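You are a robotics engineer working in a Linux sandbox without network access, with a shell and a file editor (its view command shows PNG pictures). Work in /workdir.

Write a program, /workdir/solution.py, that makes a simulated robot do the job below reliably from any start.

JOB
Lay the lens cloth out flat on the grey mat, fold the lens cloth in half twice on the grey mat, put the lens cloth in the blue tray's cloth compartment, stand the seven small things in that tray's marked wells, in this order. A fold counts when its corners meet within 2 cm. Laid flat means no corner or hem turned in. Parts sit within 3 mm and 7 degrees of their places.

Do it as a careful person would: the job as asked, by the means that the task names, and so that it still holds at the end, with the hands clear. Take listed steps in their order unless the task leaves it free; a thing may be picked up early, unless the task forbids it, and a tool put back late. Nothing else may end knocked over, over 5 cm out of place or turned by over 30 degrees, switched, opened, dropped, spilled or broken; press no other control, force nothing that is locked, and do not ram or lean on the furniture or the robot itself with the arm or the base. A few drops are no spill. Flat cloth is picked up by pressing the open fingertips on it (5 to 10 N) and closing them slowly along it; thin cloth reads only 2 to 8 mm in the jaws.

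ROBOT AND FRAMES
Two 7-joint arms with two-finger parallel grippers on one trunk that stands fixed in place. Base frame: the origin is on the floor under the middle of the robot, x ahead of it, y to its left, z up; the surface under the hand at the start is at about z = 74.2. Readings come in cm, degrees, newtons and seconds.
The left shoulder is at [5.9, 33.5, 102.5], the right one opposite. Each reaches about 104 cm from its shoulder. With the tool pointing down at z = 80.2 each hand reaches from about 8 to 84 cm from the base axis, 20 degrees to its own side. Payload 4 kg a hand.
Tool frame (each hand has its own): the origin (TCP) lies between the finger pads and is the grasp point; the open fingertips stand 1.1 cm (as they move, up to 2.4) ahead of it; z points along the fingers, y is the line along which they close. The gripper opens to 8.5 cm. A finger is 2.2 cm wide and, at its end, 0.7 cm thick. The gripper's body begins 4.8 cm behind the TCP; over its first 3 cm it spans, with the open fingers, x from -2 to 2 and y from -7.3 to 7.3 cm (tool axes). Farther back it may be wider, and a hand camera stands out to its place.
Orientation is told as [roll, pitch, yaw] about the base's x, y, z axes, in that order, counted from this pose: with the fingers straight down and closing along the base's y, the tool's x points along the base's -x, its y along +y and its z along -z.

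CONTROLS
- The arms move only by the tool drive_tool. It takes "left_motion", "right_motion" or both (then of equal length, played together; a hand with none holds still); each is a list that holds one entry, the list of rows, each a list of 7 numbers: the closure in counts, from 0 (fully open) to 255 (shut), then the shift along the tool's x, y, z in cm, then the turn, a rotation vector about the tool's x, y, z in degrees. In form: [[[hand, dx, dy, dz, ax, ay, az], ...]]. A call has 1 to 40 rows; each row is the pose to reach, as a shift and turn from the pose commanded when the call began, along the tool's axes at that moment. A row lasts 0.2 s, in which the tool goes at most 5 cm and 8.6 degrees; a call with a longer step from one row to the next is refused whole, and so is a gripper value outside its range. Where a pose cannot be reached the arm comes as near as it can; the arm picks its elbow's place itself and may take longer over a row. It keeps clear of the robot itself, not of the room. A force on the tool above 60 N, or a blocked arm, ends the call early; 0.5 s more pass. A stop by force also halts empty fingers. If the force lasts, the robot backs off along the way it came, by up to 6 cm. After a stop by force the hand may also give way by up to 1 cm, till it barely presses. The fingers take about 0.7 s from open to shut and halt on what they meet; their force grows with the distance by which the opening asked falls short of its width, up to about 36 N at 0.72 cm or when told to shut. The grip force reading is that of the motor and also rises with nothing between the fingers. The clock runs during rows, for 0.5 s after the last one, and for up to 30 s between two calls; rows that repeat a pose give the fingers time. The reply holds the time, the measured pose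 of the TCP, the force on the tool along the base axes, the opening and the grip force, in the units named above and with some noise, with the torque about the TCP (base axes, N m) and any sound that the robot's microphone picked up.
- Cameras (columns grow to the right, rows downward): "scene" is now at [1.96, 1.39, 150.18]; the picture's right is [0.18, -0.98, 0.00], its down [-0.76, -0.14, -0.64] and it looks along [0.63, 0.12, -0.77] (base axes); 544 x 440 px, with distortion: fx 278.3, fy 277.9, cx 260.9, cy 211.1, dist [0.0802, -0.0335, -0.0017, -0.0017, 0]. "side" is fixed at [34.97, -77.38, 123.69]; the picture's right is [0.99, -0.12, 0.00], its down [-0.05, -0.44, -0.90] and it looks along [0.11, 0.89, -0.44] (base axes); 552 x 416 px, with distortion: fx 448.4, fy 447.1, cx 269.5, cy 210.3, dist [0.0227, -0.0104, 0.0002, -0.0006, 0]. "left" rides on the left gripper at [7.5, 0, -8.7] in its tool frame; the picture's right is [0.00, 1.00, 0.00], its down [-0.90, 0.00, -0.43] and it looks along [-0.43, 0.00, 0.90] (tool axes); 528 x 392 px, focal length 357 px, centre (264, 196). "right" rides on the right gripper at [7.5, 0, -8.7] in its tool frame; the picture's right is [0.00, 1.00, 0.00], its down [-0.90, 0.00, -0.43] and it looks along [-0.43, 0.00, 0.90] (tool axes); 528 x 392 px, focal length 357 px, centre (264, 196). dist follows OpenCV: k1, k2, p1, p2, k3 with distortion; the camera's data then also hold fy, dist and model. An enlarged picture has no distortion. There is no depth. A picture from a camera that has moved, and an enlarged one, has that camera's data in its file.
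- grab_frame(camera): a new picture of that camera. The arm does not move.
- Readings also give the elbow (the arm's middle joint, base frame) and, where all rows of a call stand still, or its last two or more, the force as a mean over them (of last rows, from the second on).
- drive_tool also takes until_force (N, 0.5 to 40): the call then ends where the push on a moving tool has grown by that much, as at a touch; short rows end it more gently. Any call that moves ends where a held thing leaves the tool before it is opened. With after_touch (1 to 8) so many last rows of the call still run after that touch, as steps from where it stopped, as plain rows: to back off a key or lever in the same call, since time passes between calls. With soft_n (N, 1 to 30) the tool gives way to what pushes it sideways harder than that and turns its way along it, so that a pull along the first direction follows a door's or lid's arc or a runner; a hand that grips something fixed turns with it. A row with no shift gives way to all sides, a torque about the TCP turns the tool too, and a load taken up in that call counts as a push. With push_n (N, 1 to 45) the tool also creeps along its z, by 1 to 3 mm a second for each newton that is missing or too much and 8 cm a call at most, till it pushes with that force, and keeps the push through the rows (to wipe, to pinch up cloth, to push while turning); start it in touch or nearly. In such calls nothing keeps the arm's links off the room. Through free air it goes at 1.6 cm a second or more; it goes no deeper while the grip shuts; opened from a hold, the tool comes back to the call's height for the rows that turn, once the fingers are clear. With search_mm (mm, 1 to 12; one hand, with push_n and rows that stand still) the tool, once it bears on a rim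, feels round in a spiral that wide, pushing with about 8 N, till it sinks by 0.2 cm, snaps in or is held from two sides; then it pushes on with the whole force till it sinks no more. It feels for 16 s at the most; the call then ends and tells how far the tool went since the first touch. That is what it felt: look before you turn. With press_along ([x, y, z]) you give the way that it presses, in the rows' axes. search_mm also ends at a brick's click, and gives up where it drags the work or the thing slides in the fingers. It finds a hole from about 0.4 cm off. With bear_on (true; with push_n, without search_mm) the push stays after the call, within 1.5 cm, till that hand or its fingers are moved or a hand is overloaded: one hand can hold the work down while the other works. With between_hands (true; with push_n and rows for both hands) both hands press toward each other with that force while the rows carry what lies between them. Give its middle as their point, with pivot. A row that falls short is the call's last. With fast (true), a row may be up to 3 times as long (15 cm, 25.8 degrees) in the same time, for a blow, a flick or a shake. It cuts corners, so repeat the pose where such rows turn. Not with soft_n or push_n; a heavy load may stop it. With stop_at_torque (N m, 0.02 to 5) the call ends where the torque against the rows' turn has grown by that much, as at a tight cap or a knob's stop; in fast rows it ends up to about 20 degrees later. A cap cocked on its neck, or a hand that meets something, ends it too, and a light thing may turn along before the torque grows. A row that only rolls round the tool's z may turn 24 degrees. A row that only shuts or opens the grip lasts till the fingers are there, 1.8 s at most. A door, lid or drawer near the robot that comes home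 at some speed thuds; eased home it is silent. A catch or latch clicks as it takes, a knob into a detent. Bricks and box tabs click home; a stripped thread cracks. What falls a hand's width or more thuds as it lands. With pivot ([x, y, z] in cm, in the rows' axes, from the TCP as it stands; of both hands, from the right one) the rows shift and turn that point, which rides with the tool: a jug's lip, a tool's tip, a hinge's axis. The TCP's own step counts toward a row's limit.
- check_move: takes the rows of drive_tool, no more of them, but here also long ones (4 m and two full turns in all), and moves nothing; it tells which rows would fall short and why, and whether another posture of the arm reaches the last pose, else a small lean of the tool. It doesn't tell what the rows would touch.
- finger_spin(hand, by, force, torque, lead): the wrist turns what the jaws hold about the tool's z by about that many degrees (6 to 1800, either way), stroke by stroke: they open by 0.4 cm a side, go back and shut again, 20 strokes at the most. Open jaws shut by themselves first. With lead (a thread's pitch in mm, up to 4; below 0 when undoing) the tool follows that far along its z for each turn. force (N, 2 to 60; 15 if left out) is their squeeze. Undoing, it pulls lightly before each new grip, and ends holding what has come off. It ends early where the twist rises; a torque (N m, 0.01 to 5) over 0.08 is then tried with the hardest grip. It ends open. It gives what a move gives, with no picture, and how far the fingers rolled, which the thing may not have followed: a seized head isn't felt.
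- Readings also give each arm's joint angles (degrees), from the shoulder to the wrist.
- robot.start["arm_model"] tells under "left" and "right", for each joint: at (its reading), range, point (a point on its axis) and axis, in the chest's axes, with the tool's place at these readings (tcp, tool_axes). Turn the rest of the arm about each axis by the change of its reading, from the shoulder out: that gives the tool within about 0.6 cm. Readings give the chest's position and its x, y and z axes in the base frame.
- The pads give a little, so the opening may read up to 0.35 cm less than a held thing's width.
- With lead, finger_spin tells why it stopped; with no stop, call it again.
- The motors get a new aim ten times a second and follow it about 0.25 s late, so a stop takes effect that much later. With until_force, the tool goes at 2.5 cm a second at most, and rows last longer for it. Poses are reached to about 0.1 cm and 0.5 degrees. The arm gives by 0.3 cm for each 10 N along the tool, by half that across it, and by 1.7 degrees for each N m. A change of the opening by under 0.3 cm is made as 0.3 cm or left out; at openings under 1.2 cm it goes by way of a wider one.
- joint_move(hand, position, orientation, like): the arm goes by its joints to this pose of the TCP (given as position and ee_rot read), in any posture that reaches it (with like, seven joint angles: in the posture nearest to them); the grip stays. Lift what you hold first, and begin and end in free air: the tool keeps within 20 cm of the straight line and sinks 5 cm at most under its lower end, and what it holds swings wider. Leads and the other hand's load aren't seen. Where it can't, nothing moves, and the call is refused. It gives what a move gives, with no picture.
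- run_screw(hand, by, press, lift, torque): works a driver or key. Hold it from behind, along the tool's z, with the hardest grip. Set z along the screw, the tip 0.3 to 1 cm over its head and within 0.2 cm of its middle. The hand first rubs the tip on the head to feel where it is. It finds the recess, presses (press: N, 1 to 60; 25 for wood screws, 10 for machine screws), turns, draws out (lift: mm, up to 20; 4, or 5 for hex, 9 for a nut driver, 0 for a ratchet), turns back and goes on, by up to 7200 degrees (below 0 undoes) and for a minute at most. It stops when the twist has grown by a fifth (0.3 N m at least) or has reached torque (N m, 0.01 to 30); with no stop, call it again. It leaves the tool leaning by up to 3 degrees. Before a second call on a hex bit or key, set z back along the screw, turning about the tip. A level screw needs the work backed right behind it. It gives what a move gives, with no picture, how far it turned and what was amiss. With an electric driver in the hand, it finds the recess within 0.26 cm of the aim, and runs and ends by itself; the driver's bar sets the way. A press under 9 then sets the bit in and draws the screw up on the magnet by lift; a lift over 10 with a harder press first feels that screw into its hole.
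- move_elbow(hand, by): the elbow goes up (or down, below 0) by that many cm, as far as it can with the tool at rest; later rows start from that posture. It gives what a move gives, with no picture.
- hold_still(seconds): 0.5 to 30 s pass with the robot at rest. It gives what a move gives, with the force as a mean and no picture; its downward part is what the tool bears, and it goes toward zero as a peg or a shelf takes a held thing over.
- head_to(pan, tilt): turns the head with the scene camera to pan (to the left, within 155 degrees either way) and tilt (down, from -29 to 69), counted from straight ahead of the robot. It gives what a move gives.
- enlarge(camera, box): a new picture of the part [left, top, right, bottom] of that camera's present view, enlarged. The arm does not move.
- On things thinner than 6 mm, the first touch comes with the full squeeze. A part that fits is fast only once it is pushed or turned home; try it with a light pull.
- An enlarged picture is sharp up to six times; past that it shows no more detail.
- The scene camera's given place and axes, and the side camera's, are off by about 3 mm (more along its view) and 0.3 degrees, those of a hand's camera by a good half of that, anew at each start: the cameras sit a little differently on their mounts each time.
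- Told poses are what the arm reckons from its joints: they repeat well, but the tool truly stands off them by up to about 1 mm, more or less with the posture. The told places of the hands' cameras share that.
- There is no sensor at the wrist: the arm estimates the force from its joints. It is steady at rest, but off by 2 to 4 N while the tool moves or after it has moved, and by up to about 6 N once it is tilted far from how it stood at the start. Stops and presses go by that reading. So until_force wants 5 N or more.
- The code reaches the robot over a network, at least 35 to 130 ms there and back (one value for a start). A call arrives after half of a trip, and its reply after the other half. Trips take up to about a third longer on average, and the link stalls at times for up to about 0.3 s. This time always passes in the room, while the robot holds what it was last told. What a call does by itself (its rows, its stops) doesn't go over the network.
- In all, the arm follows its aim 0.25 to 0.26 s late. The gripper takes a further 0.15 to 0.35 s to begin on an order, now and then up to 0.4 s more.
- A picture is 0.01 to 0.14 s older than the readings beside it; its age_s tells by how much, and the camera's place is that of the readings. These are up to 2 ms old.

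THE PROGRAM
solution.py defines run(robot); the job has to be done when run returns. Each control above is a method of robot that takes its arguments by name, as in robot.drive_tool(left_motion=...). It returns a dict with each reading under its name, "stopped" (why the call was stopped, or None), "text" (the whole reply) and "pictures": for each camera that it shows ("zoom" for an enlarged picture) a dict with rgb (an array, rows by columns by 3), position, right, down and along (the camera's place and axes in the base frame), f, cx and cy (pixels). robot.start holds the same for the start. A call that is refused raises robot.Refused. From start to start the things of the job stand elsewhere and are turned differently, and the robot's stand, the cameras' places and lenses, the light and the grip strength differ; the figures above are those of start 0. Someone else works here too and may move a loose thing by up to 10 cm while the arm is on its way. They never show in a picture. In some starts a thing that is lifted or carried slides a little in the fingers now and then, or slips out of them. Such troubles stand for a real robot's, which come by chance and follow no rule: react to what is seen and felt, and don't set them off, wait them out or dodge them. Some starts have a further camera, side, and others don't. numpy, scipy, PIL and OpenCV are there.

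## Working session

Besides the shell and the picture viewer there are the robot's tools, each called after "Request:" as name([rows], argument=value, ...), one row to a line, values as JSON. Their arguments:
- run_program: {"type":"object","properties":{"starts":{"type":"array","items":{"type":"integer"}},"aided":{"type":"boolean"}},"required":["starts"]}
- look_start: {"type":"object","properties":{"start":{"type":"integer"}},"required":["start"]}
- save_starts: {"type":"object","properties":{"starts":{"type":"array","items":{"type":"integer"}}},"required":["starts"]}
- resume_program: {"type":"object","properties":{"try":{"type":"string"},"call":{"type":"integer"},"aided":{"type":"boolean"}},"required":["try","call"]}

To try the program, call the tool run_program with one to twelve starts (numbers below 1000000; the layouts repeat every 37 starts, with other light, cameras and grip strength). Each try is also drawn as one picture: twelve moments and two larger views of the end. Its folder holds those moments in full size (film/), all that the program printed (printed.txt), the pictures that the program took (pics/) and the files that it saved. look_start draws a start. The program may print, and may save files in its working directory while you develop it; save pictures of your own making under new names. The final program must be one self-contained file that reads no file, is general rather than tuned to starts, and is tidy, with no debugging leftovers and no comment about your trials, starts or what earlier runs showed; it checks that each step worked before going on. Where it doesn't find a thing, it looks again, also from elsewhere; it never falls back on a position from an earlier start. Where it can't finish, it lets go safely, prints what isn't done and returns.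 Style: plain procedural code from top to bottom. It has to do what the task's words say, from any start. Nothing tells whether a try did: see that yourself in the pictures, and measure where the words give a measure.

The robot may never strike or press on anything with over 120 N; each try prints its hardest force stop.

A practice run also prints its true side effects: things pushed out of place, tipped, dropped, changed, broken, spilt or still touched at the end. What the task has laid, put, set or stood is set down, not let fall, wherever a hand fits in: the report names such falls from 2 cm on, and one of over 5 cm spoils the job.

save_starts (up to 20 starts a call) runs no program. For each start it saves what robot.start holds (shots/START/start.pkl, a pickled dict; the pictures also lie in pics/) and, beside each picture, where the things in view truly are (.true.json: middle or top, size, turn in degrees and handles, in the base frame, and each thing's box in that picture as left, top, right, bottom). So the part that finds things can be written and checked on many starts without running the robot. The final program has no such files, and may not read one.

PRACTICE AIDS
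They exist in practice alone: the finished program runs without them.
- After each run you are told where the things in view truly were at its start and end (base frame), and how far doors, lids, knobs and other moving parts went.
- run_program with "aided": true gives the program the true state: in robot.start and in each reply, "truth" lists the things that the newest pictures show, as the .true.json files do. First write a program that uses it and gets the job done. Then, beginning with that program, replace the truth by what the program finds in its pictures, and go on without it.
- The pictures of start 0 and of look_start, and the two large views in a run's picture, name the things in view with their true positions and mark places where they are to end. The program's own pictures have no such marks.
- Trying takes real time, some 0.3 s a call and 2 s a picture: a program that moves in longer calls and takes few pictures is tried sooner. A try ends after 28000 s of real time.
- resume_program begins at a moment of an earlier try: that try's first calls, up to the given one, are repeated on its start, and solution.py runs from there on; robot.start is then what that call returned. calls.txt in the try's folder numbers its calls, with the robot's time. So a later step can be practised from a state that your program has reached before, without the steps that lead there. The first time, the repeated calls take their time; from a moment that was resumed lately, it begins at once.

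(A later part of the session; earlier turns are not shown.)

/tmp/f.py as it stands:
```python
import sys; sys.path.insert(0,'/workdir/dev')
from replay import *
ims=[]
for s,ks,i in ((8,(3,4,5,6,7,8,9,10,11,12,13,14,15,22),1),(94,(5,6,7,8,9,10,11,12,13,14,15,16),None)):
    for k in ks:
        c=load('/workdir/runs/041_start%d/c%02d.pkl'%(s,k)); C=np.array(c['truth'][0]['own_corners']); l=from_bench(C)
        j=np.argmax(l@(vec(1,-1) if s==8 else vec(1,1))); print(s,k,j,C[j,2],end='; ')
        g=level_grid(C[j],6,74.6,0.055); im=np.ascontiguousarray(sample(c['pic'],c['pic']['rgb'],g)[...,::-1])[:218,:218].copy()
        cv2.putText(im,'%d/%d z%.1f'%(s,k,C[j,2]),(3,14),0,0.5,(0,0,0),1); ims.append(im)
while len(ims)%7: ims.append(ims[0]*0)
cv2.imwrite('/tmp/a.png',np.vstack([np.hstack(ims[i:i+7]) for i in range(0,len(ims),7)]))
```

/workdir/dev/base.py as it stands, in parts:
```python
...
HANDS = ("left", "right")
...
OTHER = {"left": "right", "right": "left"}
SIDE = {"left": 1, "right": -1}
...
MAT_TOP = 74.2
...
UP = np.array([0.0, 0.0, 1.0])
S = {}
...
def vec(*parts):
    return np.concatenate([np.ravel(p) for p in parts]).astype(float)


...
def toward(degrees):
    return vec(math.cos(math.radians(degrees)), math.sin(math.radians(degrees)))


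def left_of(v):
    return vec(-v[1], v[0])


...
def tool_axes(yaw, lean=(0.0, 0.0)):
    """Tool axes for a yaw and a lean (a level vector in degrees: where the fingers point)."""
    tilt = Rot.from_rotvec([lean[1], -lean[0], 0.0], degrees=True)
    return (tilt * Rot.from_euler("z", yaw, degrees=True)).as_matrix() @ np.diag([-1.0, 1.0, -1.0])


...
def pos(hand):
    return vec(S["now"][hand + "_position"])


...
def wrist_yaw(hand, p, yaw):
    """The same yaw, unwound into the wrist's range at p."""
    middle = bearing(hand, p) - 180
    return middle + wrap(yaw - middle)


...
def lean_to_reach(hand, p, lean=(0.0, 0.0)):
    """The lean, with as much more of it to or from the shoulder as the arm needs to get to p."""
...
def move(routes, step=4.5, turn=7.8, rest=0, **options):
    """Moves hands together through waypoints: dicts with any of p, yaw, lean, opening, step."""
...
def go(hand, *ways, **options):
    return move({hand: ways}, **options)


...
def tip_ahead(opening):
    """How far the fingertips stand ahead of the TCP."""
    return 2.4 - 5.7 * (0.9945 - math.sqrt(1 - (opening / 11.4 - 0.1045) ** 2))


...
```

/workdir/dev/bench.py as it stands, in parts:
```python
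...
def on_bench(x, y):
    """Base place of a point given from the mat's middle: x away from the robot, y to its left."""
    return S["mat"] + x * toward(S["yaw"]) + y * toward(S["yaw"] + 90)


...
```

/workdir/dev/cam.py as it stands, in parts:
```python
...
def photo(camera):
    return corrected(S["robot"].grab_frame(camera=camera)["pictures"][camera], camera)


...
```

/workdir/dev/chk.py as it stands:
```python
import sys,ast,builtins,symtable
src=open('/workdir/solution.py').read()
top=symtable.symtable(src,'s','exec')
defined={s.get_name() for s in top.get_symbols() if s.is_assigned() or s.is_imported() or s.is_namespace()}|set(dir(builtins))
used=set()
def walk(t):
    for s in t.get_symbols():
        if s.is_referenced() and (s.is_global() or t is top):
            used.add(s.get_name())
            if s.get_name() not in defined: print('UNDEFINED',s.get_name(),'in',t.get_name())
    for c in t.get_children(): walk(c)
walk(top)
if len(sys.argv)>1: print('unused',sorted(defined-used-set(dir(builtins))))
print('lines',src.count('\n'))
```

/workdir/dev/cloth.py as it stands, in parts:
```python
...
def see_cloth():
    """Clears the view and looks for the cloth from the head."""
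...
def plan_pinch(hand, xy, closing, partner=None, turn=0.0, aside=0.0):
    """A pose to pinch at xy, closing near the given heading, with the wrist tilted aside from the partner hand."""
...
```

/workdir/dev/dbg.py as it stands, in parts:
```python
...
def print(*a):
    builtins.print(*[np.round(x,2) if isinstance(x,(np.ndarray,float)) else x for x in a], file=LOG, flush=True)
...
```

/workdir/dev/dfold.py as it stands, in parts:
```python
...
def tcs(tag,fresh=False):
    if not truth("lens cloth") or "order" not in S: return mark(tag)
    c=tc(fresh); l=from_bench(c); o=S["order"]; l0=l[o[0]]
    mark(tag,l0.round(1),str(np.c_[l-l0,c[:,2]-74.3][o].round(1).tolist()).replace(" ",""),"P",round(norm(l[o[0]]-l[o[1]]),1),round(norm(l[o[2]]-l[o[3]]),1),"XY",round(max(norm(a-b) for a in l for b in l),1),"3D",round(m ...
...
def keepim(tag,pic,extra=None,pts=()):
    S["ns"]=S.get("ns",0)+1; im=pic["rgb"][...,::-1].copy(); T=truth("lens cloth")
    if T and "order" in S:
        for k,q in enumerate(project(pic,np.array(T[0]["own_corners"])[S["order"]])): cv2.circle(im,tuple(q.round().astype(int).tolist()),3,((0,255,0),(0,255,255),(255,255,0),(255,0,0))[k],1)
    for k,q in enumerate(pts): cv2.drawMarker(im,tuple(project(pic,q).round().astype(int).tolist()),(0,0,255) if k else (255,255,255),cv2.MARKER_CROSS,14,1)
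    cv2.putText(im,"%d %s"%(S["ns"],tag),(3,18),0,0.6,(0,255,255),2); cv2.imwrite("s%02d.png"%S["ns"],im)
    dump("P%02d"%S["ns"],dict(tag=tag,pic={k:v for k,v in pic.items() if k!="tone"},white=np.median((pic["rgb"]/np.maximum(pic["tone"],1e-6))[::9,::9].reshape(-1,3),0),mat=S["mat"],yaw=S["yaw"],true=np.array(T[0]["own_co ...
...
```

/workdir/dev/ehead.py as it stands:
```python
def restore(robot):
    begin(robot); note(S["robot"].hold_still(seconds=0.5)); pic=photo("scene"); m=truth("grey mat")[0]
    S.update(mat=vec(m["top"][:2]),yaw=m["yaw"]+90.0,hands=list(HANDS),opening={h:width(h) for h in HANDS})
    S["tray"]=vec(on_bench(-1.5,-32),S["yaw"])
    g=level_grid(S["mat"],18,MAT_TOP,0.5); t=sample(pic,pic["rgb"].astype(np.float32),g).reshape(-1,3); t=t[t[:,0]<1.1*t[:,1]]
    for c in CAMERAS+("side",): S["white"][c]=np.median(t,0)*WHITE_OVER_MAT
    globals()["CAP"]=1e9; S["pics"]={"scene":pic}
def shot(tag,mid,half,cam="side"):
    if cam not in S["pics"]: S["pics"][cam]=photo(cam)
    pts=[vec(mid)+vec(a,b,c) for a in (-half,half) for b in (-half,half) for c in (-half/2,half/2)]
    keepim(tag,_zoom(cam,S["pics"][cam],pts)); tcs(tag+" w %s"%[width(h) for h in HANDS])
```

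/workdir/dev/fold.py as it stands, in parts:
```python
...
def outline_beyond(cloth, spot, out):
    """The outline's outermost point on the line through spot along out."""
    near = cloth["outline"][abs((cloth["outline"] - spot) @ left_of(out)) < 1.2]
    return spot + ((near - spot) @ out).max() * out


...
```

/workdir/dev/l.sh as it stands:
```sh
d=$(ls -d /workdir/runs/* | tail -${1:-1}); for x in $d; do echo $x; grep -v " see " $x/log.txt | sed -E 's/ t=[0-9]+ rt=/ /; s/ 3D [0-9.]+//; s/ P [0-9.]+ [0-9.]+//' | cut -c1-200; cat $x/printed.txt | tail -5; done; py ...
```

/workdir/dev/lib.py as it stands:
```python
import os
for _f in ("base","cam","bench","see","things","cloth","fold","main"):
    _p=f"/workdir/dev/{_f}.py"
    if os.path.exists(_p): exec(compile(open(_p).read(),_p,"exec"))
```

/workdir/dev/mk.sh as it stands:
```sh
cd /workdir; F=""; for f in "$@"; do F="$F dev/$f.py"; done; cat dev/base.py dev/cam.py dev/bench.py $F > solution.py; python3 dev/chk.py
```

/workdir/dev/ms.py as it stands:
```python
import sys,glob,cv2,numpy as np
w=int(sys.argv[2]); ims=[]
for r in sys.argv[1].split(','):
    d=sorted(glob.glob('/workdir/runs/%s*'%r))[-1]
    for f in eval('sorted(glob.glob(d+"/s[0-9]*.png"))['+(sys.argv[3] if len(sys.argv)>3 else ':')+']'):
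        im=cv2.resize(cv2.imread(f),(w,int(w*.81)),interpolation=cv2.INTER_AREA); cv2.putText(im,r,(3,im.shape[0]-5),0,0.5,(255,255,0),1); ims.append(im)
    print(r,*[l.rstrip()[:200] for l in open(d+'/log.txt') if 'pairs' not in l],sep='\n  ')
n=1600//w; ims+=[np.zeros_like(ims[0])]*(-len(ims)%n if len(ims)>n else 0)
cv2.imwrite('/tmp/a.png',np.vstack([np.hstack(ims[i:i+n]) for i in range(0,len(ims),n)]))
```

```bash
cd /workdir; cat dev/t_f2.py; for r in runs/06[6-9]_* runs/07[0-5]_*; do if [ -f $r/log.txt ]; then grep -E "FOLD1|FOLD2|TRAY|ALIGNED" $r/log.txt | sed -E "s/ t=[0-9]+ rt=/ /; s/ 3D [0-9.]+//; s/ P [0-9.]+ [0-9.]+//; s|^|$(basename $r) |" | cut -c1-190; fi; done
```

```text
exec(open('dev/lib.py').read())
import glob,pickle
def load(f):
    P=pickle.load(open(f,'rb')); S.update(mat=P['mat'],yaw=P['yaw']); pic=dict(P['pic']); pic['tone']=(pic['rgb']/P['white']).astype(np.float32); P['pic']=pic; return P
for d in sorted(glob.glob('runs/069*')+glob.glob('runs/071*')):
    Ps=[load(f) for f in sorted(glob.glob(d+'/P*.pkl'))]
    for i,P in enumerate(Ps):
        if P['tag']=='squared':
            nxt=[Q for Q in Ps[i+1:] if Q['tag'] in('fold2','flat')]
            if not nxt or nxt[0]['tag']!='fold2': continue
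            S.update(mat=P['mat'],yaw=P['yaw']); T=P['true'][:,:2]
            c=cloth_in(P['pic'],level_grid(T.mean(0)+7*toward(S['yaw']),20,MAT_TOP+.2,CELL))
            R,L=T[:2].mean(0),T[2:].mean(0); ahead=left_of(unit(R-L)); left=left_of(ahead); m=(R+L)/2
            sides=[np.mean([(outline_beyond(c,m+k*ahead,s*left)-m)@left for s in (1,-1)]) for k in (3,6,9,12)]
            ends=[(outermost(c,ahead+s*left)-m) for s in (1,-1)]
            pm=(sum(P['extra'].values())/2-m)@left if isinstance(P['extra'],dict) else 0
            Q=from_bench(nxt[0]['true']); dx=Q[2:].mean(0)-Q[:2].mean(0)
            print(d[5:],'side mid',np.round(sides,1),'ends',np.round(sum(ends)/2@left,1),'depth',np.round([e@ahead for e in ends],1),'pm %.1f'%pm,'| dx,dy',dx.round(1),'PR',(Q[1]-Q[0]).round(1),'PL',(Q[3]-Q[2]).round(1))
066_start40 #23 119 FOLD1 True [14.9 30.2] [-13.3 -13.4] [[0.0, 0.0, 74.3], [0.2, -0.9, 74.3], [0.3, 29.5, 74.3], [-0.1, 28.8, 74.3]] XY 30.4 top 76.7
066_start40 #61 332 FOLD2 False [16.2 18.3] [-3.4  8.9] [[0.0, 0.0, 76.1], [-6.1, 0.1, 74.3], [-2.2, 2.9, 74.3], [-9.0, -1.1, 74.3]] XY 9.07 top 78.0
066_start40 #73 437 TRAY [17.8 16.5] [ -8.3 -23. ] [[0.0, 0.0, 74.5], [-3.0, -0.6, 74.5], [-2.5, 1.6, 77.8], [-6.2, -3.8, 74.5]] XY 7.27 top 77.8
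067_start40 #7 8 FOLD1 True [14.9 30.2] [-13.3 -13.4] [[0.0, 0.0, 74.3], [0.2, -0.9, 74.3], [0.3, 29.5, 74.3], [-0.1, 28.8, 74.3]] XY 30.4 top 76.7
067_start40 #48 270 FOLD2 True [15.9 14.8] [-12.2   7.5] [[0.0, 0.0, 74.3], [0.7, 0.1, 74.3], [-0.9, 0.2, 74.3], [0.7, 0.0, 74.5]] XY 1.61 top 76.9
067_start40 #60 379 TRAY [16.2 14.9] [-14.8 -26.2] [[0.0, 0.0, 74.5], [0.5, 0.6, 74.5], [-1.0, -1.4, 74.5], [1.6, -0.7, 74.9]] XY 2.69 top 77.7
068_start40 #7 8 FOLD1 True [14.9 30.2] [-13.3 -13.4] [[0.0,0.0,0.0],[0.2,-0.9,0.0],[0.3,29.5,0.0],[-0.1,28.8,0.0]] XY 30.4 top 76.7
068_start40 #76 324 FOLD2 True [16.9 15. ] [-12.9   7.1] [[0.0,0.0,0.1],[0.6,-0.3,0.0],[0.1,0.2,0.1],[2.8,1.6,0.0]] XY 3.22 top 77.0
068_start40 #105 395 ALIGNED [-13.9   6.4] [[0.0,0.0,0.0],[1.6,0.4,0.0],[-0.2,-0.1,0.0],[0.6,0.0,0.2]] XY 1.87 top 77.4
068_start40 #118 493 TRAY [15.4 15.5] [-15.5 -25.6] [[0.0,0.0,0.2],[0.7,0.3,0.2],[-0.2,-0.1,0.2],[1.7,-1.2,0.7]] XY 2.2 top 77.7
069_start371 #229 1429 FOLD1 True [15.3 30.2] [-13.4 -15.3] [[0.0,0.0,0.5],[0.9,0.3,0.9],[-1.4,29.3,0.8],[0.0,29.8,0.7]] XY 29.8 top 75.6
069_start371 #302 1687 FOLD2 True [16.3 15.3] [-13.6   7.4] [[0.0,0.0,0.0],[0.2,-0.4,0.0],[-1.8,0.1,0.3],[-0.4,0.1,0.6]] XY 2.06 top 76.2
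069_start371 #311 1698 ALIGNED [-13.6   7.4] [[0.0,0.0,0.0],[0.2,-0.4,0.0],[-1.8,0.1,0.3],[-0.4,0.1,0.6]] XY 2.06 top 76.2
069_start371 #324 1784 TRAY [15.9 15.1] [-13.3 -25.4] [[0.0,0.0,0.4],[0.1,0.5,0.2],[-1.2,-0.0,0.6],[0.4,0.3,0.9]] XY 1.63 top 77.3
069_start372 #89 477 FOLD1 True [15.  30.2] [-12.8 -15.3] [[0.0,0.0,0.0],[-0.3,-1.2,0.0],[-0.1,29.1,0.0],[-0.9,28.5,0.1]] XY 30.3 top 76.3
069_start372 #173 808 FOLD2 True [17.1 15.4] [-11.4   7.1] [[0.0,0.0,0.0],[-0.2,-0.3,0.0],[-3.0,0.4,0.0],[-0.5,0.5,0.3]] XY 3.03 top 77.1
069_start372 #193 856 ALIGNED [-11.4   7.1] [[0.0,0.0,0.0],[-0.2,-0.3,0.0],[-3.0,0.4,0.0],[-1.2,0.1,0.4]] XY 3.03 top 77.1
069_start372 #206 976 TRAY [16.9 15.1] [-13.6 -26.6] [[0.0,0.0,0.2],[-0.3,-0.1,0.2],[-2.9,-1.2,1.8],[-0.8,-0.7,0.8]] XY 3.14 top 77.9
069_start373 #158 1263 FOLD1 True [15.1 30.3] [-13.  -13.7] [[0.0,0.0,0.8],[-0.1,0.8,1.6],[-0.1,29.5,0.7],[0.3,29.7,0.8]] XY 29.7 top 76.7
069_start373 #212 1489 FOLD2 True [16.2 14.9] [-12.4   7.2] [[0.0,0.0,0.0],[0.5,0.0,0.0],[0.4,0.5,1.1],[1.1,0.3,1.0]] XY 1.14 top 76.8
069_start373 #221 1502 ALIGNED [-12.4   7.2] [[0.0,0.0,0.0],[0.5,0.0,0.0],[0.4,0.5,1.1],[1.1,0.3,1.0]] XY 1.14 top 76.8
069_start373 #234 1614 TRAY [15.8 15.4] [-14.1 -25.6] [[0.0,0.0,0.2],[0.7,0.6,0.2],[0.7,0.0,1.8],[1.5,-0.8,1.2]] XY 1.7 top 77.8
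069_start374 #169 1187 FOLD1 True [15.2 30.5] [ -8.4 -13.2] [[0.0,0.0,0.3],[0.0,-0.8,0.4],[1.1,29.4,0.4],[0.0,28.7,0.0]] XY 30.23 top 75.7
069_start374 #223 1421 FOLD2 True [16.7 16.1] [-6.9  8.8] [[0.0,0.0,0.0],[-1.0,-1.7,0.0],[1.2,-0.3,1.0],[0.4,-1.7,0.8]] XY 2.61 top 76.0
069_start374 #243 1466 ALIGNED [-7.   8.9] [[0.0,0.0,0.0],[-0.9,-1.8,0.0],[1.1,0.0,0.6],[0.4,-0.8,0.6]] XY 2.69 top 75.7
069_start374 #256 1576 TRAY [17.  12.3] [-14.4 -24.8] [[0.0,0.0,0.2],[-1.0,-2.6,0.2],[2.0,-0.1,1.2],[2.0,-2.7,0.8]] XY 3.91 top 77.4
069_start376 #140 877 FOLD1 True [15.1 30.3] [-14.9 -11.4] [[0.0,0.0,0.0],[0.0,-1.0,0.0],[0.0,29.3,0.0],[0.0,28.8,0.1]] XY 30.3 top 74.7
069_start376 #224 1217 FOLD2 False [17.9 15.5] [-14.1   7. ] [[0.0,0.0,0.0],[1.2,-0.1,0.0],[-0.7,0.9,0.6],[7.1,1.9,0.0]] XY 7.86 top 78.2
069_start376 #255 1320 ALIGNED [-14.8   6.5] [[0.0,0.0,0.0],[2.0,0.3,0.0],[-3.4,-1.2,0.7],[-0.6,-0.0,0.2]] XY 5.6 top 76.7
069_start376 #268 1430 TRAY [16.6  9.5] [-12.6 -25.1] [[0.0,0.0,0.2],[1.1,2.0,1.9],[-3.2,0.1,1.0],[-0.3,-0.5,0.5]] XY 4.7 top 78.0
069_start380 #182 1023 FOLD1 True [15.2 30.2] [-14.9 -13.6] [[0.0,0.0,0.0],[0.1,-0.2,0.0],[0.8,29.8,0.0],[0.0,29.2,0.1]] XY 30.0 top 76.6
069_start380 #236 1250 FOLD2 True [15.5 15.2] [-16.4   7.2] [[0.0,0.0,0.2],[-0.0,-0.9,0.2],[0.1,0.3,0.2],[1.0,-0.1,0.5]] XY 1.28 top 77.5
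069_start380 #245 1261 ALIGNED [-16.4   7.2] [[0.0,0.0,0.2],[-0.0,-0.9,0.2],[0.1,0.3,0.2],[1.0,-0.1,0.5]] XY 1.28 top 77.5
069_start380 #258 1369 TRAY [15.5 14.1] [-15.5 -26.4] [[0.0,0.0,0.5],[0.3,-0.1,0.2],[-0.1,0.0,0.6],[0.9,-1.1,0.7]] XY 1.49 top 77.8
069_start382 #204 1277 FOLD1 True [15.4 30.9] [-13.1 -13.5] [[0.0,0.0,0.2],[0.1,-1.2,0.3],[0.6,29.7,0.0],[-1.2,28.2,0.5]] XY 30.9 top 75.7
069_start382 #266 1523 FOLD2 True [15.6 15.2] [-12.1   7.5] [[0.0,0.0,0.0],[-0.4,-1.0,0.0],[-0.5,-0.1,0.0],[0.3,-0.0,1.0]] XY 1.22 top 76.0
069_start382 #275 1536 ALIGNED [-12.1   7.5] [[0.0,0.0,0.0],[-0.4,-1.0,0.0],[-0.5,-0.1,0.0],[0.3,-0.0,1.0]] XY 1.22 top 76.0
069_start382 #288 1644 TRAY [15. 15.] [-14.  -25.2] [[0.0,0.0,0.3],[-0.3,0.0,0.2],[-0.5,-0.2,0.3],[0.4,0.1,1.4]] XY 0.95 top 77.1
069_start383 #202 1445 FOLD1 True [15.9 30.5] [-13.3 -11.3] [[0.0,0.0,0.1],[-0.9,-0.3,0.0],[2.0,29.8,0.0],[0.4,28.7,0.0]] XY 30.25 top 76.6
069_start383 #286 1752 FOLD2 True [16.6 14.7] [-10.    5.7] [[0.0,0.0,0.0],[-1.0,-1.7,0.2],[-0.8,1.7,0.0],[-0.3,1.0,0.2]] XY 3.41 top 77.4
069_start383 #317 1858 ALIGNED [-10.4   5.3] [[0.0,0.0,0.0],[-0.6,-1.2,0.1],[-1.1,1.0,0.0],[-0.6,0.7,0.1]] XY 2.26 top 77.1
069_start383 #330 1997 TRAY [15.4 15. ] [-12.5 -24.8] [[0.0,0.0,1.6],[-0.6,-0.3,1.5],[-1.0,0.4,2.1],[-0.2,-0.8,1.4]] XY 1.44 top 78.6
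070_start40 #8 10 FOLD1 [14.9 30.2] [-13.3 -13.4] [[0.0,0.0,0.0],[0.2,-0.9,0.0],[0.3,29.5,0.0],[-0.1,28.8,0.0]] XY 30.4 top 76.7
070_start40 #53 209 FOLD2 [16.  14.8] [-12.5   7.3] [[0.0,0.0,0.0],[-0.1,-0.1,0.0],[-0.6,0.2,0.1],[0.9,0.4,0.2]] XY 1.5 top 76.9
070_start40 #68 250 ALIGNED mat True [-12.5   7.3] [[0.0,0.0,0.0],[-0.1,-0.1,0.0],[-0.9,0.2,0.0],[-0.5,0.2,0.2]] XY 0.9 top 77.3
070_start40 #85 362 TRAY [15.6 14.8] [-14.  -26.5] [[0.0,0.0,0.3],[-0.1,0.1,0.2],[-0.7,0.0,0.3],[0.4,0.1,0.4]] XY 1.1 top 77.4
070_start40 #92 375 ALIGNED tray True [-14.  -26.5] [[0.0,0.0,0.3],[-0.1,0.1,0.2],[-0.7,0.0,0.3],[0.4,0.1,0.4]] XY 1.1 top 77.4
071_start384 #120 842 FOLD1 [15.  29.8] [ -8.3 -12.5] [[0.0,0.0,0.2],[0.0,0.0,0.3],[0.0,29.6,0.1],[-0.2,29.7,0.2]] XY 29.7 top 74.9
071_start384 #177 1083 FOLD2 [14.9 15. ] [-7.9  7.2] [[0.0,0.0,0.0],[-0.4,-0.7,0.0],[-0.4,0.3,0.2],[-0.2,0.6,0.3]] XY 1.3 top 76.9
071_start384 #184 1098 ALIGNED mat True [-7.9  7.2] [[0.0,0.0,0.0],[-0.4,-0.7,0.0],[-0.4,0.3,0.2],[-0.2,0.6,0.3]] XY 1.3 top 76.9
071_start384 #200 1227 TRAY [15.4 15.2] [-13.6 -25.8] [[0.0,0.0,0.3],[-0.2,0.6,0.2],[-0.9,-0.3,0.6],[-1.0,-0.9,0.5]] XY 1.7 top 78.1
071_start384 #215 1274 ALIGNED tray True [-13.6 -25.8] [[0.0,0.0,0.3],[-0.2,0.6,0.2],[-0.5,1.0,0.4],[-0.7,0.4,0.4]] XY 1.1 top 77.8
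071_start385 #89 550 FOLD1 [15.1 30.2] [-13.1 -15.7] [[0.0,0.0,0.0],[-0.3,-0.5,0.0],[0.1,29.1,0.5],[-0.2,29.1,0.7]] XY 29.6 top 76.6
071_start385 #131 752 FOLD2 [15.3 16.2] [-12.2   7.1] [[0.0,0.0,0.0],[0.6,-0.5,0.0],[-2.3,0.4,0.4],[-2.2,0.5,0.4]] XY 3.0 top 77.4
071_start385 #138 766 ALIGNED mat True [-12.2   7.1] [[0.0,0.0,0.0],[0.6,-0.5,0.0],[-2.3,0.4,0.4],[-2.2,0.5,0.4]] XY 3.0 top 77.4
071_start385 #155 928 TRAY [16.4 15.2] [-11.9 -25.7] [[0.0,0.0,0.3],[0.2,1.6,0.2],[-2.0,1.1,0.7],[-1.9,0.0,0.4]] XY 2.6 top 79.5
071_start385 #170 976 ALIGNED tray True [-11.9 -25.7] [[0.0,0.0,0.2],[0.2,1.6,0.2],[-1.8,1.6,0.6],[-0.6,1.7,0.4]] XY 2.4 top 79.1
071_start386 #123 763 FOLD1 [15.3 30.5] [ -3.4 -16.7] [[0.0,0.0,0.0],[-0.1,0.7,0.1],[-1.0,29.2,0.2],[-0.3,30.6,0.3]] XY 30.6 top 75.7
071_start386 #186 1132 FOLD1 [15.4 30.4] [ -2.9 -16.2] [[0.0,0.0,0.0],[-0.6,0.7,0.0],[-0.6,29.9,0.2],[-0.4,30.4,0.3]] XY 30.4 top 75.4
071_start386 #235 1330 FOLD2 [15.9 15.3] [-3.   7.3] [[0.0,0.0,0.2],[0.8,-0.4,0.0],[-0.5,0.2,0.8],[-0.2,-0.6,1.2]] XY 1.4 top 77.3
071_start386 #242 1344 ALIGNED mat True [-3.   7.3] [[0.0,0.0,0.2],[0.8,-0.4,0.0],[-0.5,0.2,0.8],[-0.2,-0.6,1.2]] XY 1.4 top 77.3
071_start386 #259 1474 TRAY [15.8 15.7] [-14.  -24.9] [[0.0,0.0,0.5],[0.8,0.1,0.2],[-0.1,-0.4,1.2],[-0.3,-1.8,0.9]] XY 2.2 top 77.6
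071_start386 #274 1521 ALIGNED tray True [-13.8 -23.9] [[0.0,0.0,0.4],[0.6,-0.9,0.2],[-0.1,-0.1,0.9],[-0.3,-1.0,0.9]] XY 1.1 top 77.2
071_start387 #305 2036 FOLD1 [14.8 29.8] [ -3.4 -16. ] [[0.0,0.0,0.0],[0.1,-0.3,0.4],[0.2,29.7,0.1],[0.5,29.3,0.6]] XY 30.0 top 76.8
071_start387 #352 2301 FOLD2 [15.6 14.8] [-2.4  7.2] [[0.0,0.0,0.1],[-0.5,-0.6,0.0],[-1.4,0.4,0.9],[1.0,-0.5,1.1]] XY 2.6 top 77.1
071_start387 #367 2360 ALIGNED mat False [-5.2  7.2] [[0.0,0.0,0.0],[2.3,-0.6,0.0],[-1.6,0.1,0.6],[0.6,-0.6,0.7]] XY 4.0 top 78.1
071_start388 #340 2108 FOLD1 [15.1 31. ] [ -4.6 -11.1] [[0.0,0.0,0.1],[2.2,-0.9,1.1],[1.7,29.5,0.4],[1.8,28.0,0.5]] XY 30.4 top 76.9
071_start388 #491 2801 FOLD1 [15.1 30. ] [ -3.1 -11.5] [[0.0,0.0,0.9],[-0.0,-0.7,1.6],[1.3,28.5,1.5],[-0.1,28.7,1.0]] XY 29.4 top 76.3
071_start389 #130 927 FOLD1 [15. 30.] [ -3.1 -16.3] [[0.0,0.0,0.0],[-0.2,0.3,0.0],[-0.2,29.8,0.0],[-0.3,30.1,0.3]] XY 30.1 top 76.6
071_start389 #167 1123 FOLD2 [16.1 15.8] [-3.   7.8] [[0.0,0.0,0.0],[0.5,-0.5,-0.1],[-1.6,0.4,0.0],[-1.4,0.5,0.5]] XY 2.3 top 76.8
071_start389 #198 1226 ALIGNED mat True [-2.6  7.8] [[0.0,0.0,0.0],[0.1,-0.5,-0.1],[-1.1,0.7,0.2],[-0.3,0.9,0.5]] XY 1.7 top 76.7
071_start389 #215 1345 TRAY [15.4 16. ] [-12.8 -25.6] [[0.0,0.0,0.2],[0.3,-0.8,0.2],[-0.6,1.6,0.3],[-1.1,-0.2,0.7]] XY 2.6 top 78.3
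071_start389 #254 1489 ALIGNED tray True [-12.8 -25.9] [[0.0,0.0,0.2],[0.4,-0.7,0.2],[-0.1,1.7,0.2],[-0.6,0.5,0.6]] XY 2.5 top 78.2
071_start390 #188 1158 FOLD1 [13.8 30. ] [-14.7 -13.5] [[0.0,0.0,0.0],[-0.1,0.2,0.0],[0.4,29.5,0.8],[0.4,29.3,1.7]] XY 29.5 top 76.0
071_start390 #345 2245 FOLD1 [13.9 30. ] [-14.9 -13.3] [[0.0,0.0,0.0],[0.1,-0.1,0.0],[0.9,29.7,1.1],[0.6,28.9,1.8]] XY 29.8 top 76.1
071_start391 #221 1342 FOLD1 [15.6 30.1] [ -8.4 -15.8] [[0.0,0.0,0.0],[0.1,0.0,0.1],[-1.0,28.8,0.8],[0.2,29.5,0.0]] XY 29.5 top 75.6
071_start391 #266 1570 FOLD2 [15.4 14.6] [-8.5  7. ] [[0.0,0.0,0.6],[0.0,-0.5,0.0],[-0.3,0.4,0.8],[0.7,0.8,0.3]] XY 1.5 top 76.4
071_start391 #273 1584 ALIGNED mat True [-8.5  7. ] [[0.0,0.0,0.6],[0.0,-0.5,0.0],[-0.3,0.4,0.8],[0.7,0.8,0.3]] XY 1.5 top 76.4
071_start391 #290 1695 TRAY [15.4 14.4] [-13.8 -27. ] [[0.0,0.0,0.9],[-0.0,0.4,0.2],[-0.3,0.2,1.2],[0.9,0.7,0.6]] XY 1.3 top 79.3
071_start391 #297 1710 ALIGNED tray True [-13.8 -27. ] [[0.0,0.0,0.9],[-0.0,0.4,0.2],[-0.3,0.2,1.2],[0.9,0.7,0.6]] XY 1.3 top 79.3
071_start392 #137 997 FOLD1 [15.3 30.1] [ -3.1 -12.5] [[0.0,0.0,0.6],[-0.2,0.3,0.5],[-0.9,28.9,0.0],[-0.2,29.8,0.2]] XY 29.8 top 76.1
071_start392 #245 1565 FOLD1 [14.9 29.8] [ -3.3 -12.2] [[0.0,0.0,0.1],[0.1,-0.1,0.2],[-0.1,29.1,0.0],[0.1,29.2,1.7]] XY 29.3 top 76.2
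071_start392 #290 1768 FOLD2 [16. 16.] [-1.2  7.7] [[0.0,0.0,0.0],[-0.6,-0.7,0.0],[-2.0,1.1,0.0],[-2.0,0.7,0.9]] XY 2.3 top 76.7
071_start392 #297 1784 ALIGNED mat True [-1.2  7.7] [[0.0,0.0,0.0],[-0.6,-0.7,0.0],[-2.0,1.1,0.0],[-2.0,0.7,0.9]] XY 2.3 top 76.7
071_start392 #314 1907 TRAY [16.6 15.8] [-13.3 -24.1] [[0.0,0.0,0.3],[-0.2,0.1,0.2],[-1.2,-0.1,0.2],[-2.1,-2.4,1.4]] XY 3.2 top 78.3
071_start392 #337 1988 ALIGNED tray False [-13.  -24.2] [[0.0,0.0,0.3],[-0.5,0.1,0.2],[-1.0,0.2,0.2],[-1.8,-2.6,1.2]] XY 3.2 top 77.9
071_start392 #458 2959 FOLD1 [15.1 29.9] [ -3.  -12.2] [[0.0,0.0,0.0],[-0.2,0.1,0.0],[-0.4,29.4,0.0],[0.2,28.8,0.8]] XY 29.4 top 75.8
071_start393 #124 730 FOLD1 [15.  29.8] [ -8.2 -16.1] [[0.0,0.0,0.0],[-0.1,0.1,0.1],[0.2,29.4,0.0],[-0.0,29.7,0.0]] XY 29.7 top 74.9
071_start393 #161 935 FOLD2 [15.6 14.8] [-7.8  7.5] [[0.0,0.0,0.0],[1.3,-0.3,0.0],[-0.2,0.1,0.0],[0.5,0.3,0.1]] XY 1.6 top 77.1
071_start393 #168 950 ALIGNED mat True [-7.8  7.5] [[0.0,0.0,0.0],[1.3,-0.3,0.0],[-0.2,0.1,0.0],[0.5,0.3,0.1]] XY 1.6 top 77.1
071_start393 #185 1085 TRAY [15.5 14.9] [-13.  -26.4] [[0.0,0.0,0.2],[-0.5,-1.0,0.2],[-0.3,-0.4,0.5],[0.7,-4.4,0.5]] XY 4.5 top 78.4
071_start393 #192 1099 ALIGNED tray False [-13.  -26.4] [[0.0,0.0,0.2],[-0.5,-1.0,0.2],[-0.3,-0.4,0.5],[0.7,-4.4,0.5]] XY 4.5 top 78.4
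071_start393 #293 1733 FOLD1 [15.2 30.1] [ -7.4 -16.4] [[0.0,0.0,0.0],[-0.6,0.2,0.2],[-0.7,29.9,0.1],[-0.7,30.0,0.2]] XY 30.0 top 76.2
071_start393 #342 1937 FOLD2 [14.8 15.2] [-8.9  6.7] [[0.0,0.0,0.0],[2.1,-1.3,0.0],[0.2,1.0,0.2],[-0.3,0.8,0.2]] XY 3.2 top 76.7
071_start393 #349 1950 ALIGNED mat True [-8.9  6.7] [[0.0,0.0,0.0],[2.1,-1.3,0.0],[0.2,1.0,0.2],[-0.3,0.8,0.2]] XY 3.2 top 76.7
071_start393 #366 2091 TRAY [14.1 15.3] [-14.6 -27.5] [[0.0,0.0,0.2],[1.4,-1.7,0.2],[0.2,0.5,0.5],[0.1,0.5,0.6]] XY 2.6 top 78.7
071_start393 #373 2105 ALIGNED tray True [-14.6 -27.5] [[0.0,0.0,0.2],[1.4,-1.7,0.2],[0.2,0.5,0.5],[0.1,0.5,0.6]] XY 2.6 top 78.7
071_start394 #121 713 FOLD1 [15.1 30.2] [-14.6 -13.2] [[0.0,0.0,0.2],[0.4,-0.5,0.2],[0.6,29.5,0.0],[-1.1,28.6,0.0]] XY 30.0 top 76.4
071_start394 #168 984 FOLD2 [15.6 15.6] [-13.4   7.1] [[0.0,0.0,0.0],[1.8,-0.9,0.0],[-2.7,0.3,0.0],[-0.0,1.0,0.1]] XY 4.7 top 77.9
071_start394 #207 1122 ALIGNED mat False [-13.4   7.2] [[0.0,0.0,0.0],[1.8,-1.0,0.0],[-2.6,0.3,0.0],[-0.9,1.1,0.0]] XY 4.6 top 77.6
071_start394 #316 1927 FOLD1 [15.5 30.6] [-13.7 -12.8] [[0.0,0.0,0.0],[-2.5,1.0,0.6],[-1.1,29.4,0.0],[-1.1,30.5,0.1]] XY 30.5 top 75.6
071_start394 #367 2158 FOLD2 [15.4 14.2] [-14.1   7.2] [[0.0,0.0,0.5],[-0.2,-1.0,0.0],[0.2,0.3,0.6],[0.2,0.3,0.8]] XY 1.4 top 76.8
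071_start394 #374 2171 ALIGNED mat True [-14.1   7.2] [[0.0,0.0,0.5],[-0.2,-1.0,0.0],[0.2,0.3,0.6],[0.2,0.3,0.8]] XY 1.4 top 76.8
071_start394 #390 2333 TRAY [15.6 15.5] [-13.9 -25.6] [[0.0,0.0,0.7],[-0.2,-1.0,0.2],[0.2,0.2,0.9],[0.0,-1.2,1.1]] XY 1.4 top 78.7
071_start394 #405 2378 ALIGNED tray True [-13.9 -25.5] [[0.0,0.0,0.7],[-0.2,-1.1,0.2],[0.2,0.3,0.7],[0.0,-0.3,0.9]] XY 1.5 top 78.7
071_start395 #143 865 FOLD1 [14.9 30.4] [-12.2 -10.9] [[0.0,0.0,1.6],[-2.2,-1.2,1.3],[-2.4,28.6,0.0],[-2.5,28.4,0.0]] XY 29.8 top 76.5
075_start413 #255 2203 FOLD1 [14.8 30. ] [-14.7 -11.7] [[0.0,0.0,0.9],[0.2,-0.2,0.8],[1.1,29.6,0.0],[0.1,28.8,0.0]] XY 29.8 top 76.7
075_start417 #196 2134 FOLD1 [13.8 29.8] [-15.1 -13.4] [[0.0,0.0,0.0],[0.1,0.1,0.1],[0.5,29.7,0.0],[0.3,29.6,1.0]] XY 29.7 top 75.6
075_start423 #125 1206 FOLD1 [15. 30.] [ -3.  -16.3] [[0.0,0.0,0.0],[0.1,0.3,0.1],[-0.3,29.6,0.0],[-0.3,29.9,0.0]] XY 29.9 top 76.5
075_start423 #153 1572 FOLD2 [16.8 14.8] [-3.   6.4] [[0.0,0.0,0.1],[-1.1,-0.1,0.0],[1.0,0.8,0.1],[0.7,0.8,0.2]] XY 2.3 top 76.8
075_start423 #174 1672 ALIGNED mat True [-2.4  6.9] [[0.0,0.0,0.0],[-1.7,-0.6,0.0],[0.3,0.3,0.1],[-1.1,-0.2,0.0]] XY 2.2 top 76.8
075_start423 #213 2120 TRAY [15.6 16.2] [-12.4 -23.7] [[0.0,0.0,0.8],[0.0,-0.3,0.2],[-0.6,-1.6,0.7],[-2.1,-2.7,0.2]] XY 3.4 top 77.3
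075_start423 #241 2289 ALIGNED tray True [-14.1 -24.4] [[0.0,0.0,0.4],[1.7,0.4,0.2],[0.3,-0.8,0.5],[-0.5,-0.7,0.3]] XY 2.5 top 77.2
075_start428 #235 2116 FOLD1 [15. 30.] [ -8.3 -16. ] [[0.0,0.0,0.0],[-0.2,0.2,0.0],[0.1,29.5,0.4],[0.0,29.5,1.2]] XY 29.5 top 76.6
075_start433 #112 933 FOLD1 [15.4 30.1] [ -3.1 -14.3] [[0.0,0.0,0.0],[0.2,0.8,0.1],[-2.0,29.7,0.1],[-0.3,29.9,0.4]] XY 29.9 top 75.7
075_start433 #147 1249 FOLD2 [15.4 15.4] [-3.5  8.1] [[0.0,0.0,0.0],[-0.9,-2.2,0.1],[0.2,-1.8,0.4],[0.4,-0.8,0.6]] XY 2.4 top 77.5
075_start433 #182 1417 ALIGNED mat False [-3.4  8.2] [[0.0,0.0,0.0],[-1.0,-2.4,0.0],[-0.4,-1.1,0.0],[0.3,0.4,0.0]] XY 3.1 top 77.4
075_start433 #221 1891 TRAY [15.2 16. ] [-12.8 -27.4] [[0.0,0.0,0.4],[-1.2,2.0,1.5],[-1.6,-0.7,0.9],[-1.3,-0.5,0.9]] XY 2.7 top 78.1
075_start433 #228 1905 ALIGNED tray True [-12.8 -27.4] [[0.0,0.0,0.4],[-1.2,2.0,1.5],[-1.6,-0.7,0.9],[-1.3,-0.5,0.9]] XY 2.7 top 78.1
075_start436 #143 1296 FOLD1 [14.8 30. ] [-13.1 -13.1] [[0.0,0.0,0.5],[0.2,0.0,0.5],[-0.1,29.7,0.0],[-0.1,29.0,0.1]] XY 29.7 top 76.5
075_start436 #172 1622 FOLD2 [15.7 16.4] [-9.9  9.6] [[0.0,0.0,0.0],[-4.7,-2.6,0.1],[-3.0,-3.8,0.2],[-3.5,-3.7,0.2]] XY 5.4 top 77.8
075_start436 #179 1639 ALIGNED mat False [-9.9  9.6] [[0.0,0.0,0.0],[-4.7,-2.6,0.1],[-3.0,-3.8,0.2],[-3.5,-3.7,0.2]] XY 5.4 top 77.8
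```

```bash
cd /workdir; ls runs/075_start418 | head -30; sed -n 100,135p runs/075_start418/calls.txt | cut -c1-250
```

```text
c01.pkl
c02.pkl
c03.pkl
c04.pkl
c05.pkl
c06.pkl
c07.pkl
c08.pkl
c09.pkl
c10.pkl
c11.pkl
c12.pkl
c13.pkl
c14.pkl
c15.pkl
c16.pkl
c17.pkl
c18.pkl
c19.pkl
c20.pkl
c21.pkl
c22.pkl
c23.pkl
c24.pkl
c25.pkl
c26.pkl
calls.txt
film
film.png
log.txt
100 247.8 s drive_tool
101 249.8 s drive_tool
102 253.7 s drive_tool
103 253.8 s grab_frame
104 253.9 s enlarge
105 258.3 s drive_tool
106 260.7 s drive_tool
107 262.3 s drive_tool
108 264.1 s drive_tool
109 266.9 s drive_tool
110 268.2 s drive_tool
111 271.8 s drive_tool
112 271.8 s grab_frame
113 271.9 s enlarge
114 275.8 s drive_tool
115 278.2 s drive_tool
116 279.9 s drive_tool
117 281.6 s drive_tool
118 283.6 s drive_tool
119 284.9 s drive_tool
120 288.3 s drive_tool
121 291.4 s joint_move
122 291.5 s grab_frame
123 291.7 s enlarge
124 299.3 s drive_tool
125 300.9 s drive_tool
126 302.8 s drive_tool
127 304.4 s drive_tool
128 306.8 s drive_tool
129 308.0 s drive_tool
130 309.9 s drive_tool
131 318.9 s joint_move
132 322.3 s joint_move
133 322.4 s grab_frame
134 322.5 s enlarge
135 331.4 s drive_tool
```

```bash
cd /workdir; cp dev/fold.py dev/fold_075.py; cp dev/cloth.py dev/cloth_075.py; cat dev/e53.py | head -30; cat > dev/e55.py <<'EOF'
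def depths(c):
    m=c["middle"]; a=toward(S["yaw"]); l=left_of(a)
    return vec([ (outline_beyond(c,m+k*l,a)-outline_beyond(c,m+k*l,-a))@a for k in (13.3,10,0,-10,-13.3)])
def tips_at(h,xy,yaw,lean,opening,height):
    lean=lean_to_reach(h,vec(xy,77.5),lean)
    return vec(xy,MAT_TOP+height+np.abs(tool_axes(yaw,lean)[2])@(1.0,opening/2+0.65,tip_ahead(opening)))
def run(robot):
    restore(robot); S["order"]=[0,1,2,3]; S["gaze"]=on_bench(0,8)-S["eye"]
    c=see_cloth(); keepim("before",c["pic"]); print("depths",depths(c)); tcs("before")
    a=toward(S["yaw"]); l=left_of(a)
    xy={h:outline_beyond(c,c["middle"]+13.3*SIDE[h]*l,a)-1.0*a for h in HANDS}
    plans={h:plan_pinch(h,xy[h],S["yaw"],xy[OTHER[h]]) for h in HANDS}
    move({h:[dict(p=vec(pos(h)[:2],96)),dict(p=vec(xy[h],92),yaw=plans[h]["yaw"],lean=(0,0),opening=4.5)] for h in HANDS})
    move({h:[dict(p=tips_at(h,xy[h],plans[h]["yaw"],(0,0),4.5,1.0),step=2)] for h in HANDS},rest=1)
    shot("down",vec(xy["left"],75),6,"scene")
    move({h:[dict(p=tips_at(h,xy[h]+5.5*a,plans[h]["yaw"],(0,0),4.5,0.55),step=0.8),dict(p=vec(xy[h]+6.5*a,81),step=2)] for h in HANDS})
    c=see_cloth(); keepim("after",c["pic"]); print("depths",depths(c)); tcs("after")
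EOF
sh dev/mk.sh see things cloth fold main dbg dcloth dfold ehead e55
```

```text
INSET=0.7; ROLL=25; SHORT=4.3
def look(tag,half=9):
    M=vec((pos("right")[:2]+pos("left")[:2])/2,77)
    shot(tag,M,half); shot(tag,M,half,"scene"); keepim(tag+" hand",photo("right"))
def fold_again(cloth, pairs):
    ahead = left_of(unit(pairs["right"] - pairs["left"]))
    left = left_of(ahead)
    near, far = "right", "left"
    sides = {h: outline_beyond(cloth, pairs[h] + 12 * ahead, SIDE[h] * left) - INSET * SIDE[h] * left for h in HANDS}
    creases = {h: outline_beyond(cloth, sides[h] - 0.5*SIDE[h]*left, ahead) + 0.5*SIDE[h]*left for h in HANDS}
    hems = {h: pairs[h] - INSET * SIDE[h] * left for h in HANDS}
    print("   mat",S["mat"],S["yaw"],"hems",[from_bench(p) for p in hems.values()],"creases",[from_bench(p) for p in creases.values()])
    leans, tips = {near: 25 * ahead, far: -22 * ahead}, {}
    yaw=heading(ahead)+90
    tips[near] = scoop(near, hems["right"], ahead, 2, yaw)
    go(near, held_at(tips[near], 1.2, 33 * ahead), rest=1)
    tips[far] = scoop(far, creases["right"], -ahead, 2, yaw)
    shifts={near:hems["left"]-hems["right"]-SHORT*left,far:creases["left"]-creases["right"]-SHORT*left}
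    def carry(*stops, **options):
        move({h: [held_at(tips[h] + t*shifts[h], height, leans[h] - roll * left) for t, height, roll in stops] for h in HANDS}, **options)
    carry((0.04,3,0),(0.28,8,0),(0.55,11,5),(0.8,8.5,17),(0.97,4,ROLL),(1.0,1.8,ROLL),rest=1); shot("laid",vec(tips[near]+shifts[near]+3*ahead,77),10,"scene")
    move({h: [dict(opening=3.5)] for h in HANDS}, rest=3)
    move({h: [dict(p=pos(h) - 5 * axes(h)[:, 2], step=1.5), dict(p=pos(h) - 5 * axes(h)[:, 2] + 8 * UP)] for h in HANDS})
    park("left")
    goal=(hems["left"]+creases["left"])/2
    p=vec(goal-9*left,MAT_TOP+0.9+tip_ahead(FULL_OPENING))
    go(near,dict(p=p+8*UP,lean=(0,0),opening=FULL_OPENING),rest=2); shot("before",vec(goal-5*left,76),10); keepim("hand",photo(near))
    go(near,dict(p=p,step=2),dict(p=p+vec(6*left,0),step=1)); shot("sweep",vec(goal-5*left,76),10,"scene")
    go(near,dict(p=p+vec(11*left,0),step=1),dict(p=p+vec(11*left,12)))
def scoop(hand, edge, inward, layers, yaw):
lines 1826
```

Request:
resume_program(try="066_start40", call=124, aided=true)

```text
start 40: the program ran to its end; ended at 283 s after 13 calls; force stops 0; side effects: none; picture: runs/079_start40/film.png
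truly, at the start (base frame, cm): lens cloth middle [67.0, 28.2, 75.9], its own corners [[61.4, 36.9, 74.1], [68.5, 30.5, 74.1], [72.9, 15.4, 74.1], [63.7, 25.0, 76.2]], 20% lying open; grey mat top [51.5, -5.5, 74.2], turned -90.0 degrees; blue tray's cloth compartment top [44.8, -37.5, 74.4], turned -90.0 degrees; air blower middle [49.9, 32.1, 79.2], turned -85.0 degrees; lens fluid bottle middle [42.6, 27.9, 78.6], turned -23.0 degrees; swab tube middle [37.2, 18.6, 78.5], turned -102.0 degrees; pen torch middle [35.2, 23.0, 78.1], turned -118.0 degrees; lens brush middle [44.2, 23.0, 78.4], turned -74.0 degrees; cover glass box middle [48.1, 17.1, 76.5], turned -14.0 degrees; cover glass box middle [37.0, 38.6, 76.5], turned 97.0 degrees
truly, at the end (base frame, cm): lens cloth middle [45.8, -4.2, 74.5], its own corners [[38.3, -18.4, 74.4], [38.2, -18.8, 74.3], [38.5, 10.6, 74.3], [41.4, 11.3, 74.5]], 51% lying open; grey mat top [51.5, -5.5, 74.2], turned -90.0 degrees; blue tray's cloth compartment top [44.8, -37.5, 74.4], turned -90.0 degrees; air blower middle [49.9, 32.1, 79.2], turned -85.0 degrees; lens fluid bottle middle [42.6, 27.9, 78.6], turned -23.0 degrees; swab tube middle [37.2, 18.6, 78.5], turned -102.0 degrees; pen torch middle [35.2, 23.0, 78.1], turned -118.0 degrees; lens brush middle [44.2, 23.0, 78.4], turned -74.0 degrees; cover glass box middle [48.1, 17.1, 76.5], turned -14.0 degrees; cover glass box middle [37.0, 38.6, 76.5], turned 97.0 degrees; lens care tray middle [50.0, -37.5, 75.7], turned -90.0 degrees
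```

```bash
cd /workdir; sh dev/l.sh 1 400
```

```text
/workdir/runs/079_start40
   settle right
depths [14.2 14.  14.6 14.8 14.6]
#6 8 before [-13.1 -14.3] [[0.0,0.0,0.0],[-0.2,0.9,0.0],[0.1,30.4,0.0],[-0.3,29.7,0.0]] XY 30.4 top 76.7
#9 20 down w [4.56, 4.48] [-13.1 -14.3] [[0.0,0.0,0.0],[-0.2,0.9,0.0],[0.1,30.4,0.0],[-0.3,29.7,0.0]] XY 30.4 top 76.7
depths [16.  16.  15.4 14.6 14.6]
#13 41 after [-13.2 -12.9] [[0.0,0.0,0.1],[-0.1,-0.4,0.0],[0.2,29.0,0.0],[3.1,29.7,0.2]] XY 30.3 top 76.4
```

View /tmp/a.png

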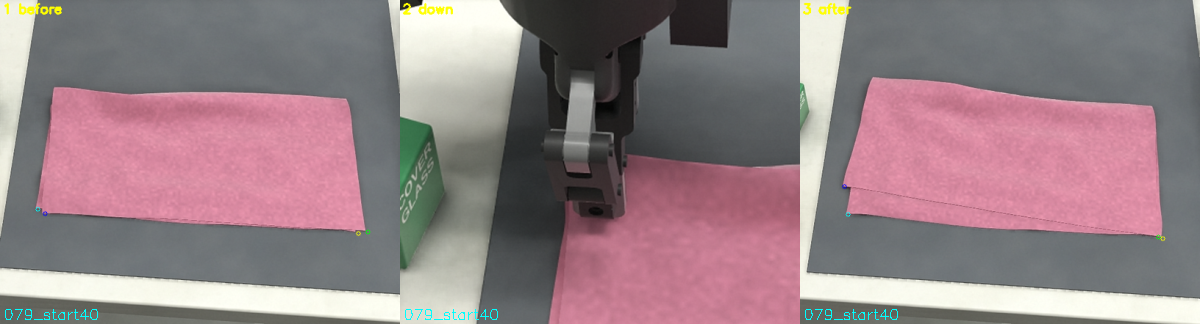

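```bash
cd /workdir; cat > dev/e56.py <<'EOF'
def depths(c):
    m=c["middle"]; a=toward(S["yaw"]); l=left_of(a)
    return vec([ (outline_beyond(c,m+k*l,a)-outline_beyond(c,m+k*l,-a))@a for k in (13.3,10,5,0,-5,-10,-13.3)])
def tips_at(h,xy,yaw,lean,opening,height):
    lean=lean_to_reach(h,vec(xy,77.5),lean)
    return vec(xy,MAT_TOP+height+np.abs(tool_axes(yaw,lean)[2])@(1.0,opening/2+0.65,tip_ahead(opening)))
def run(robot):
    restore(robot); S["order"]=[0,1,2,3]; S["gaze"]=on_bench(0,8)-S["eye"]
    c=see_cloth(); keepim("before",c["pic"]); print("depths",depths(c)); tcs("before")
    a=toward(S["yaw"]); l=left_of(a); h="left"
    end=outline_beyond(c,c["middle"]+13.3*l,a)
    shot("side",vec(end-4*l,75),8)
    p=vec(end+12*l+0*a,80); go(h,dict(p=vec(p[:2],96)),dict(p=vec(end+7*l,88),yaw=wrist_yaw(h,p,S["yaw"]+90),lean=(0,0)),rest=1); keepim("hand",photo(h))
    start=outline_beyond(c,c["middle"]-2*l,a)-0.8*a
    yaw=wrist_yaw(h,p,S["yaw"]+90)
    go(h,dict(p=vec(start,88),yaw=yaw,opening=0),dict(p=tips_at(h,start,yaw,(0,0),0,0.45),step=2),rest=1)
    go(h,dict(p=tips_at(h,start+15.5*l,yaw,(0,0),0,0.45),step=1.0),rest=1)
    shot("end",vec(end-4*l,75),8)
    go(h,dict(p=pos(h)+10*UP))
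    c=see_cloth(); keepim("after",c["pic"]); print("depths",depths(c)); tcs("after"); shot("side",vec(end-4*l,75),8)
EOF
sh dev/mk.sh see things cloth fold main dbg dcloth dfold ehead e56
```

```text
lines 1829
```

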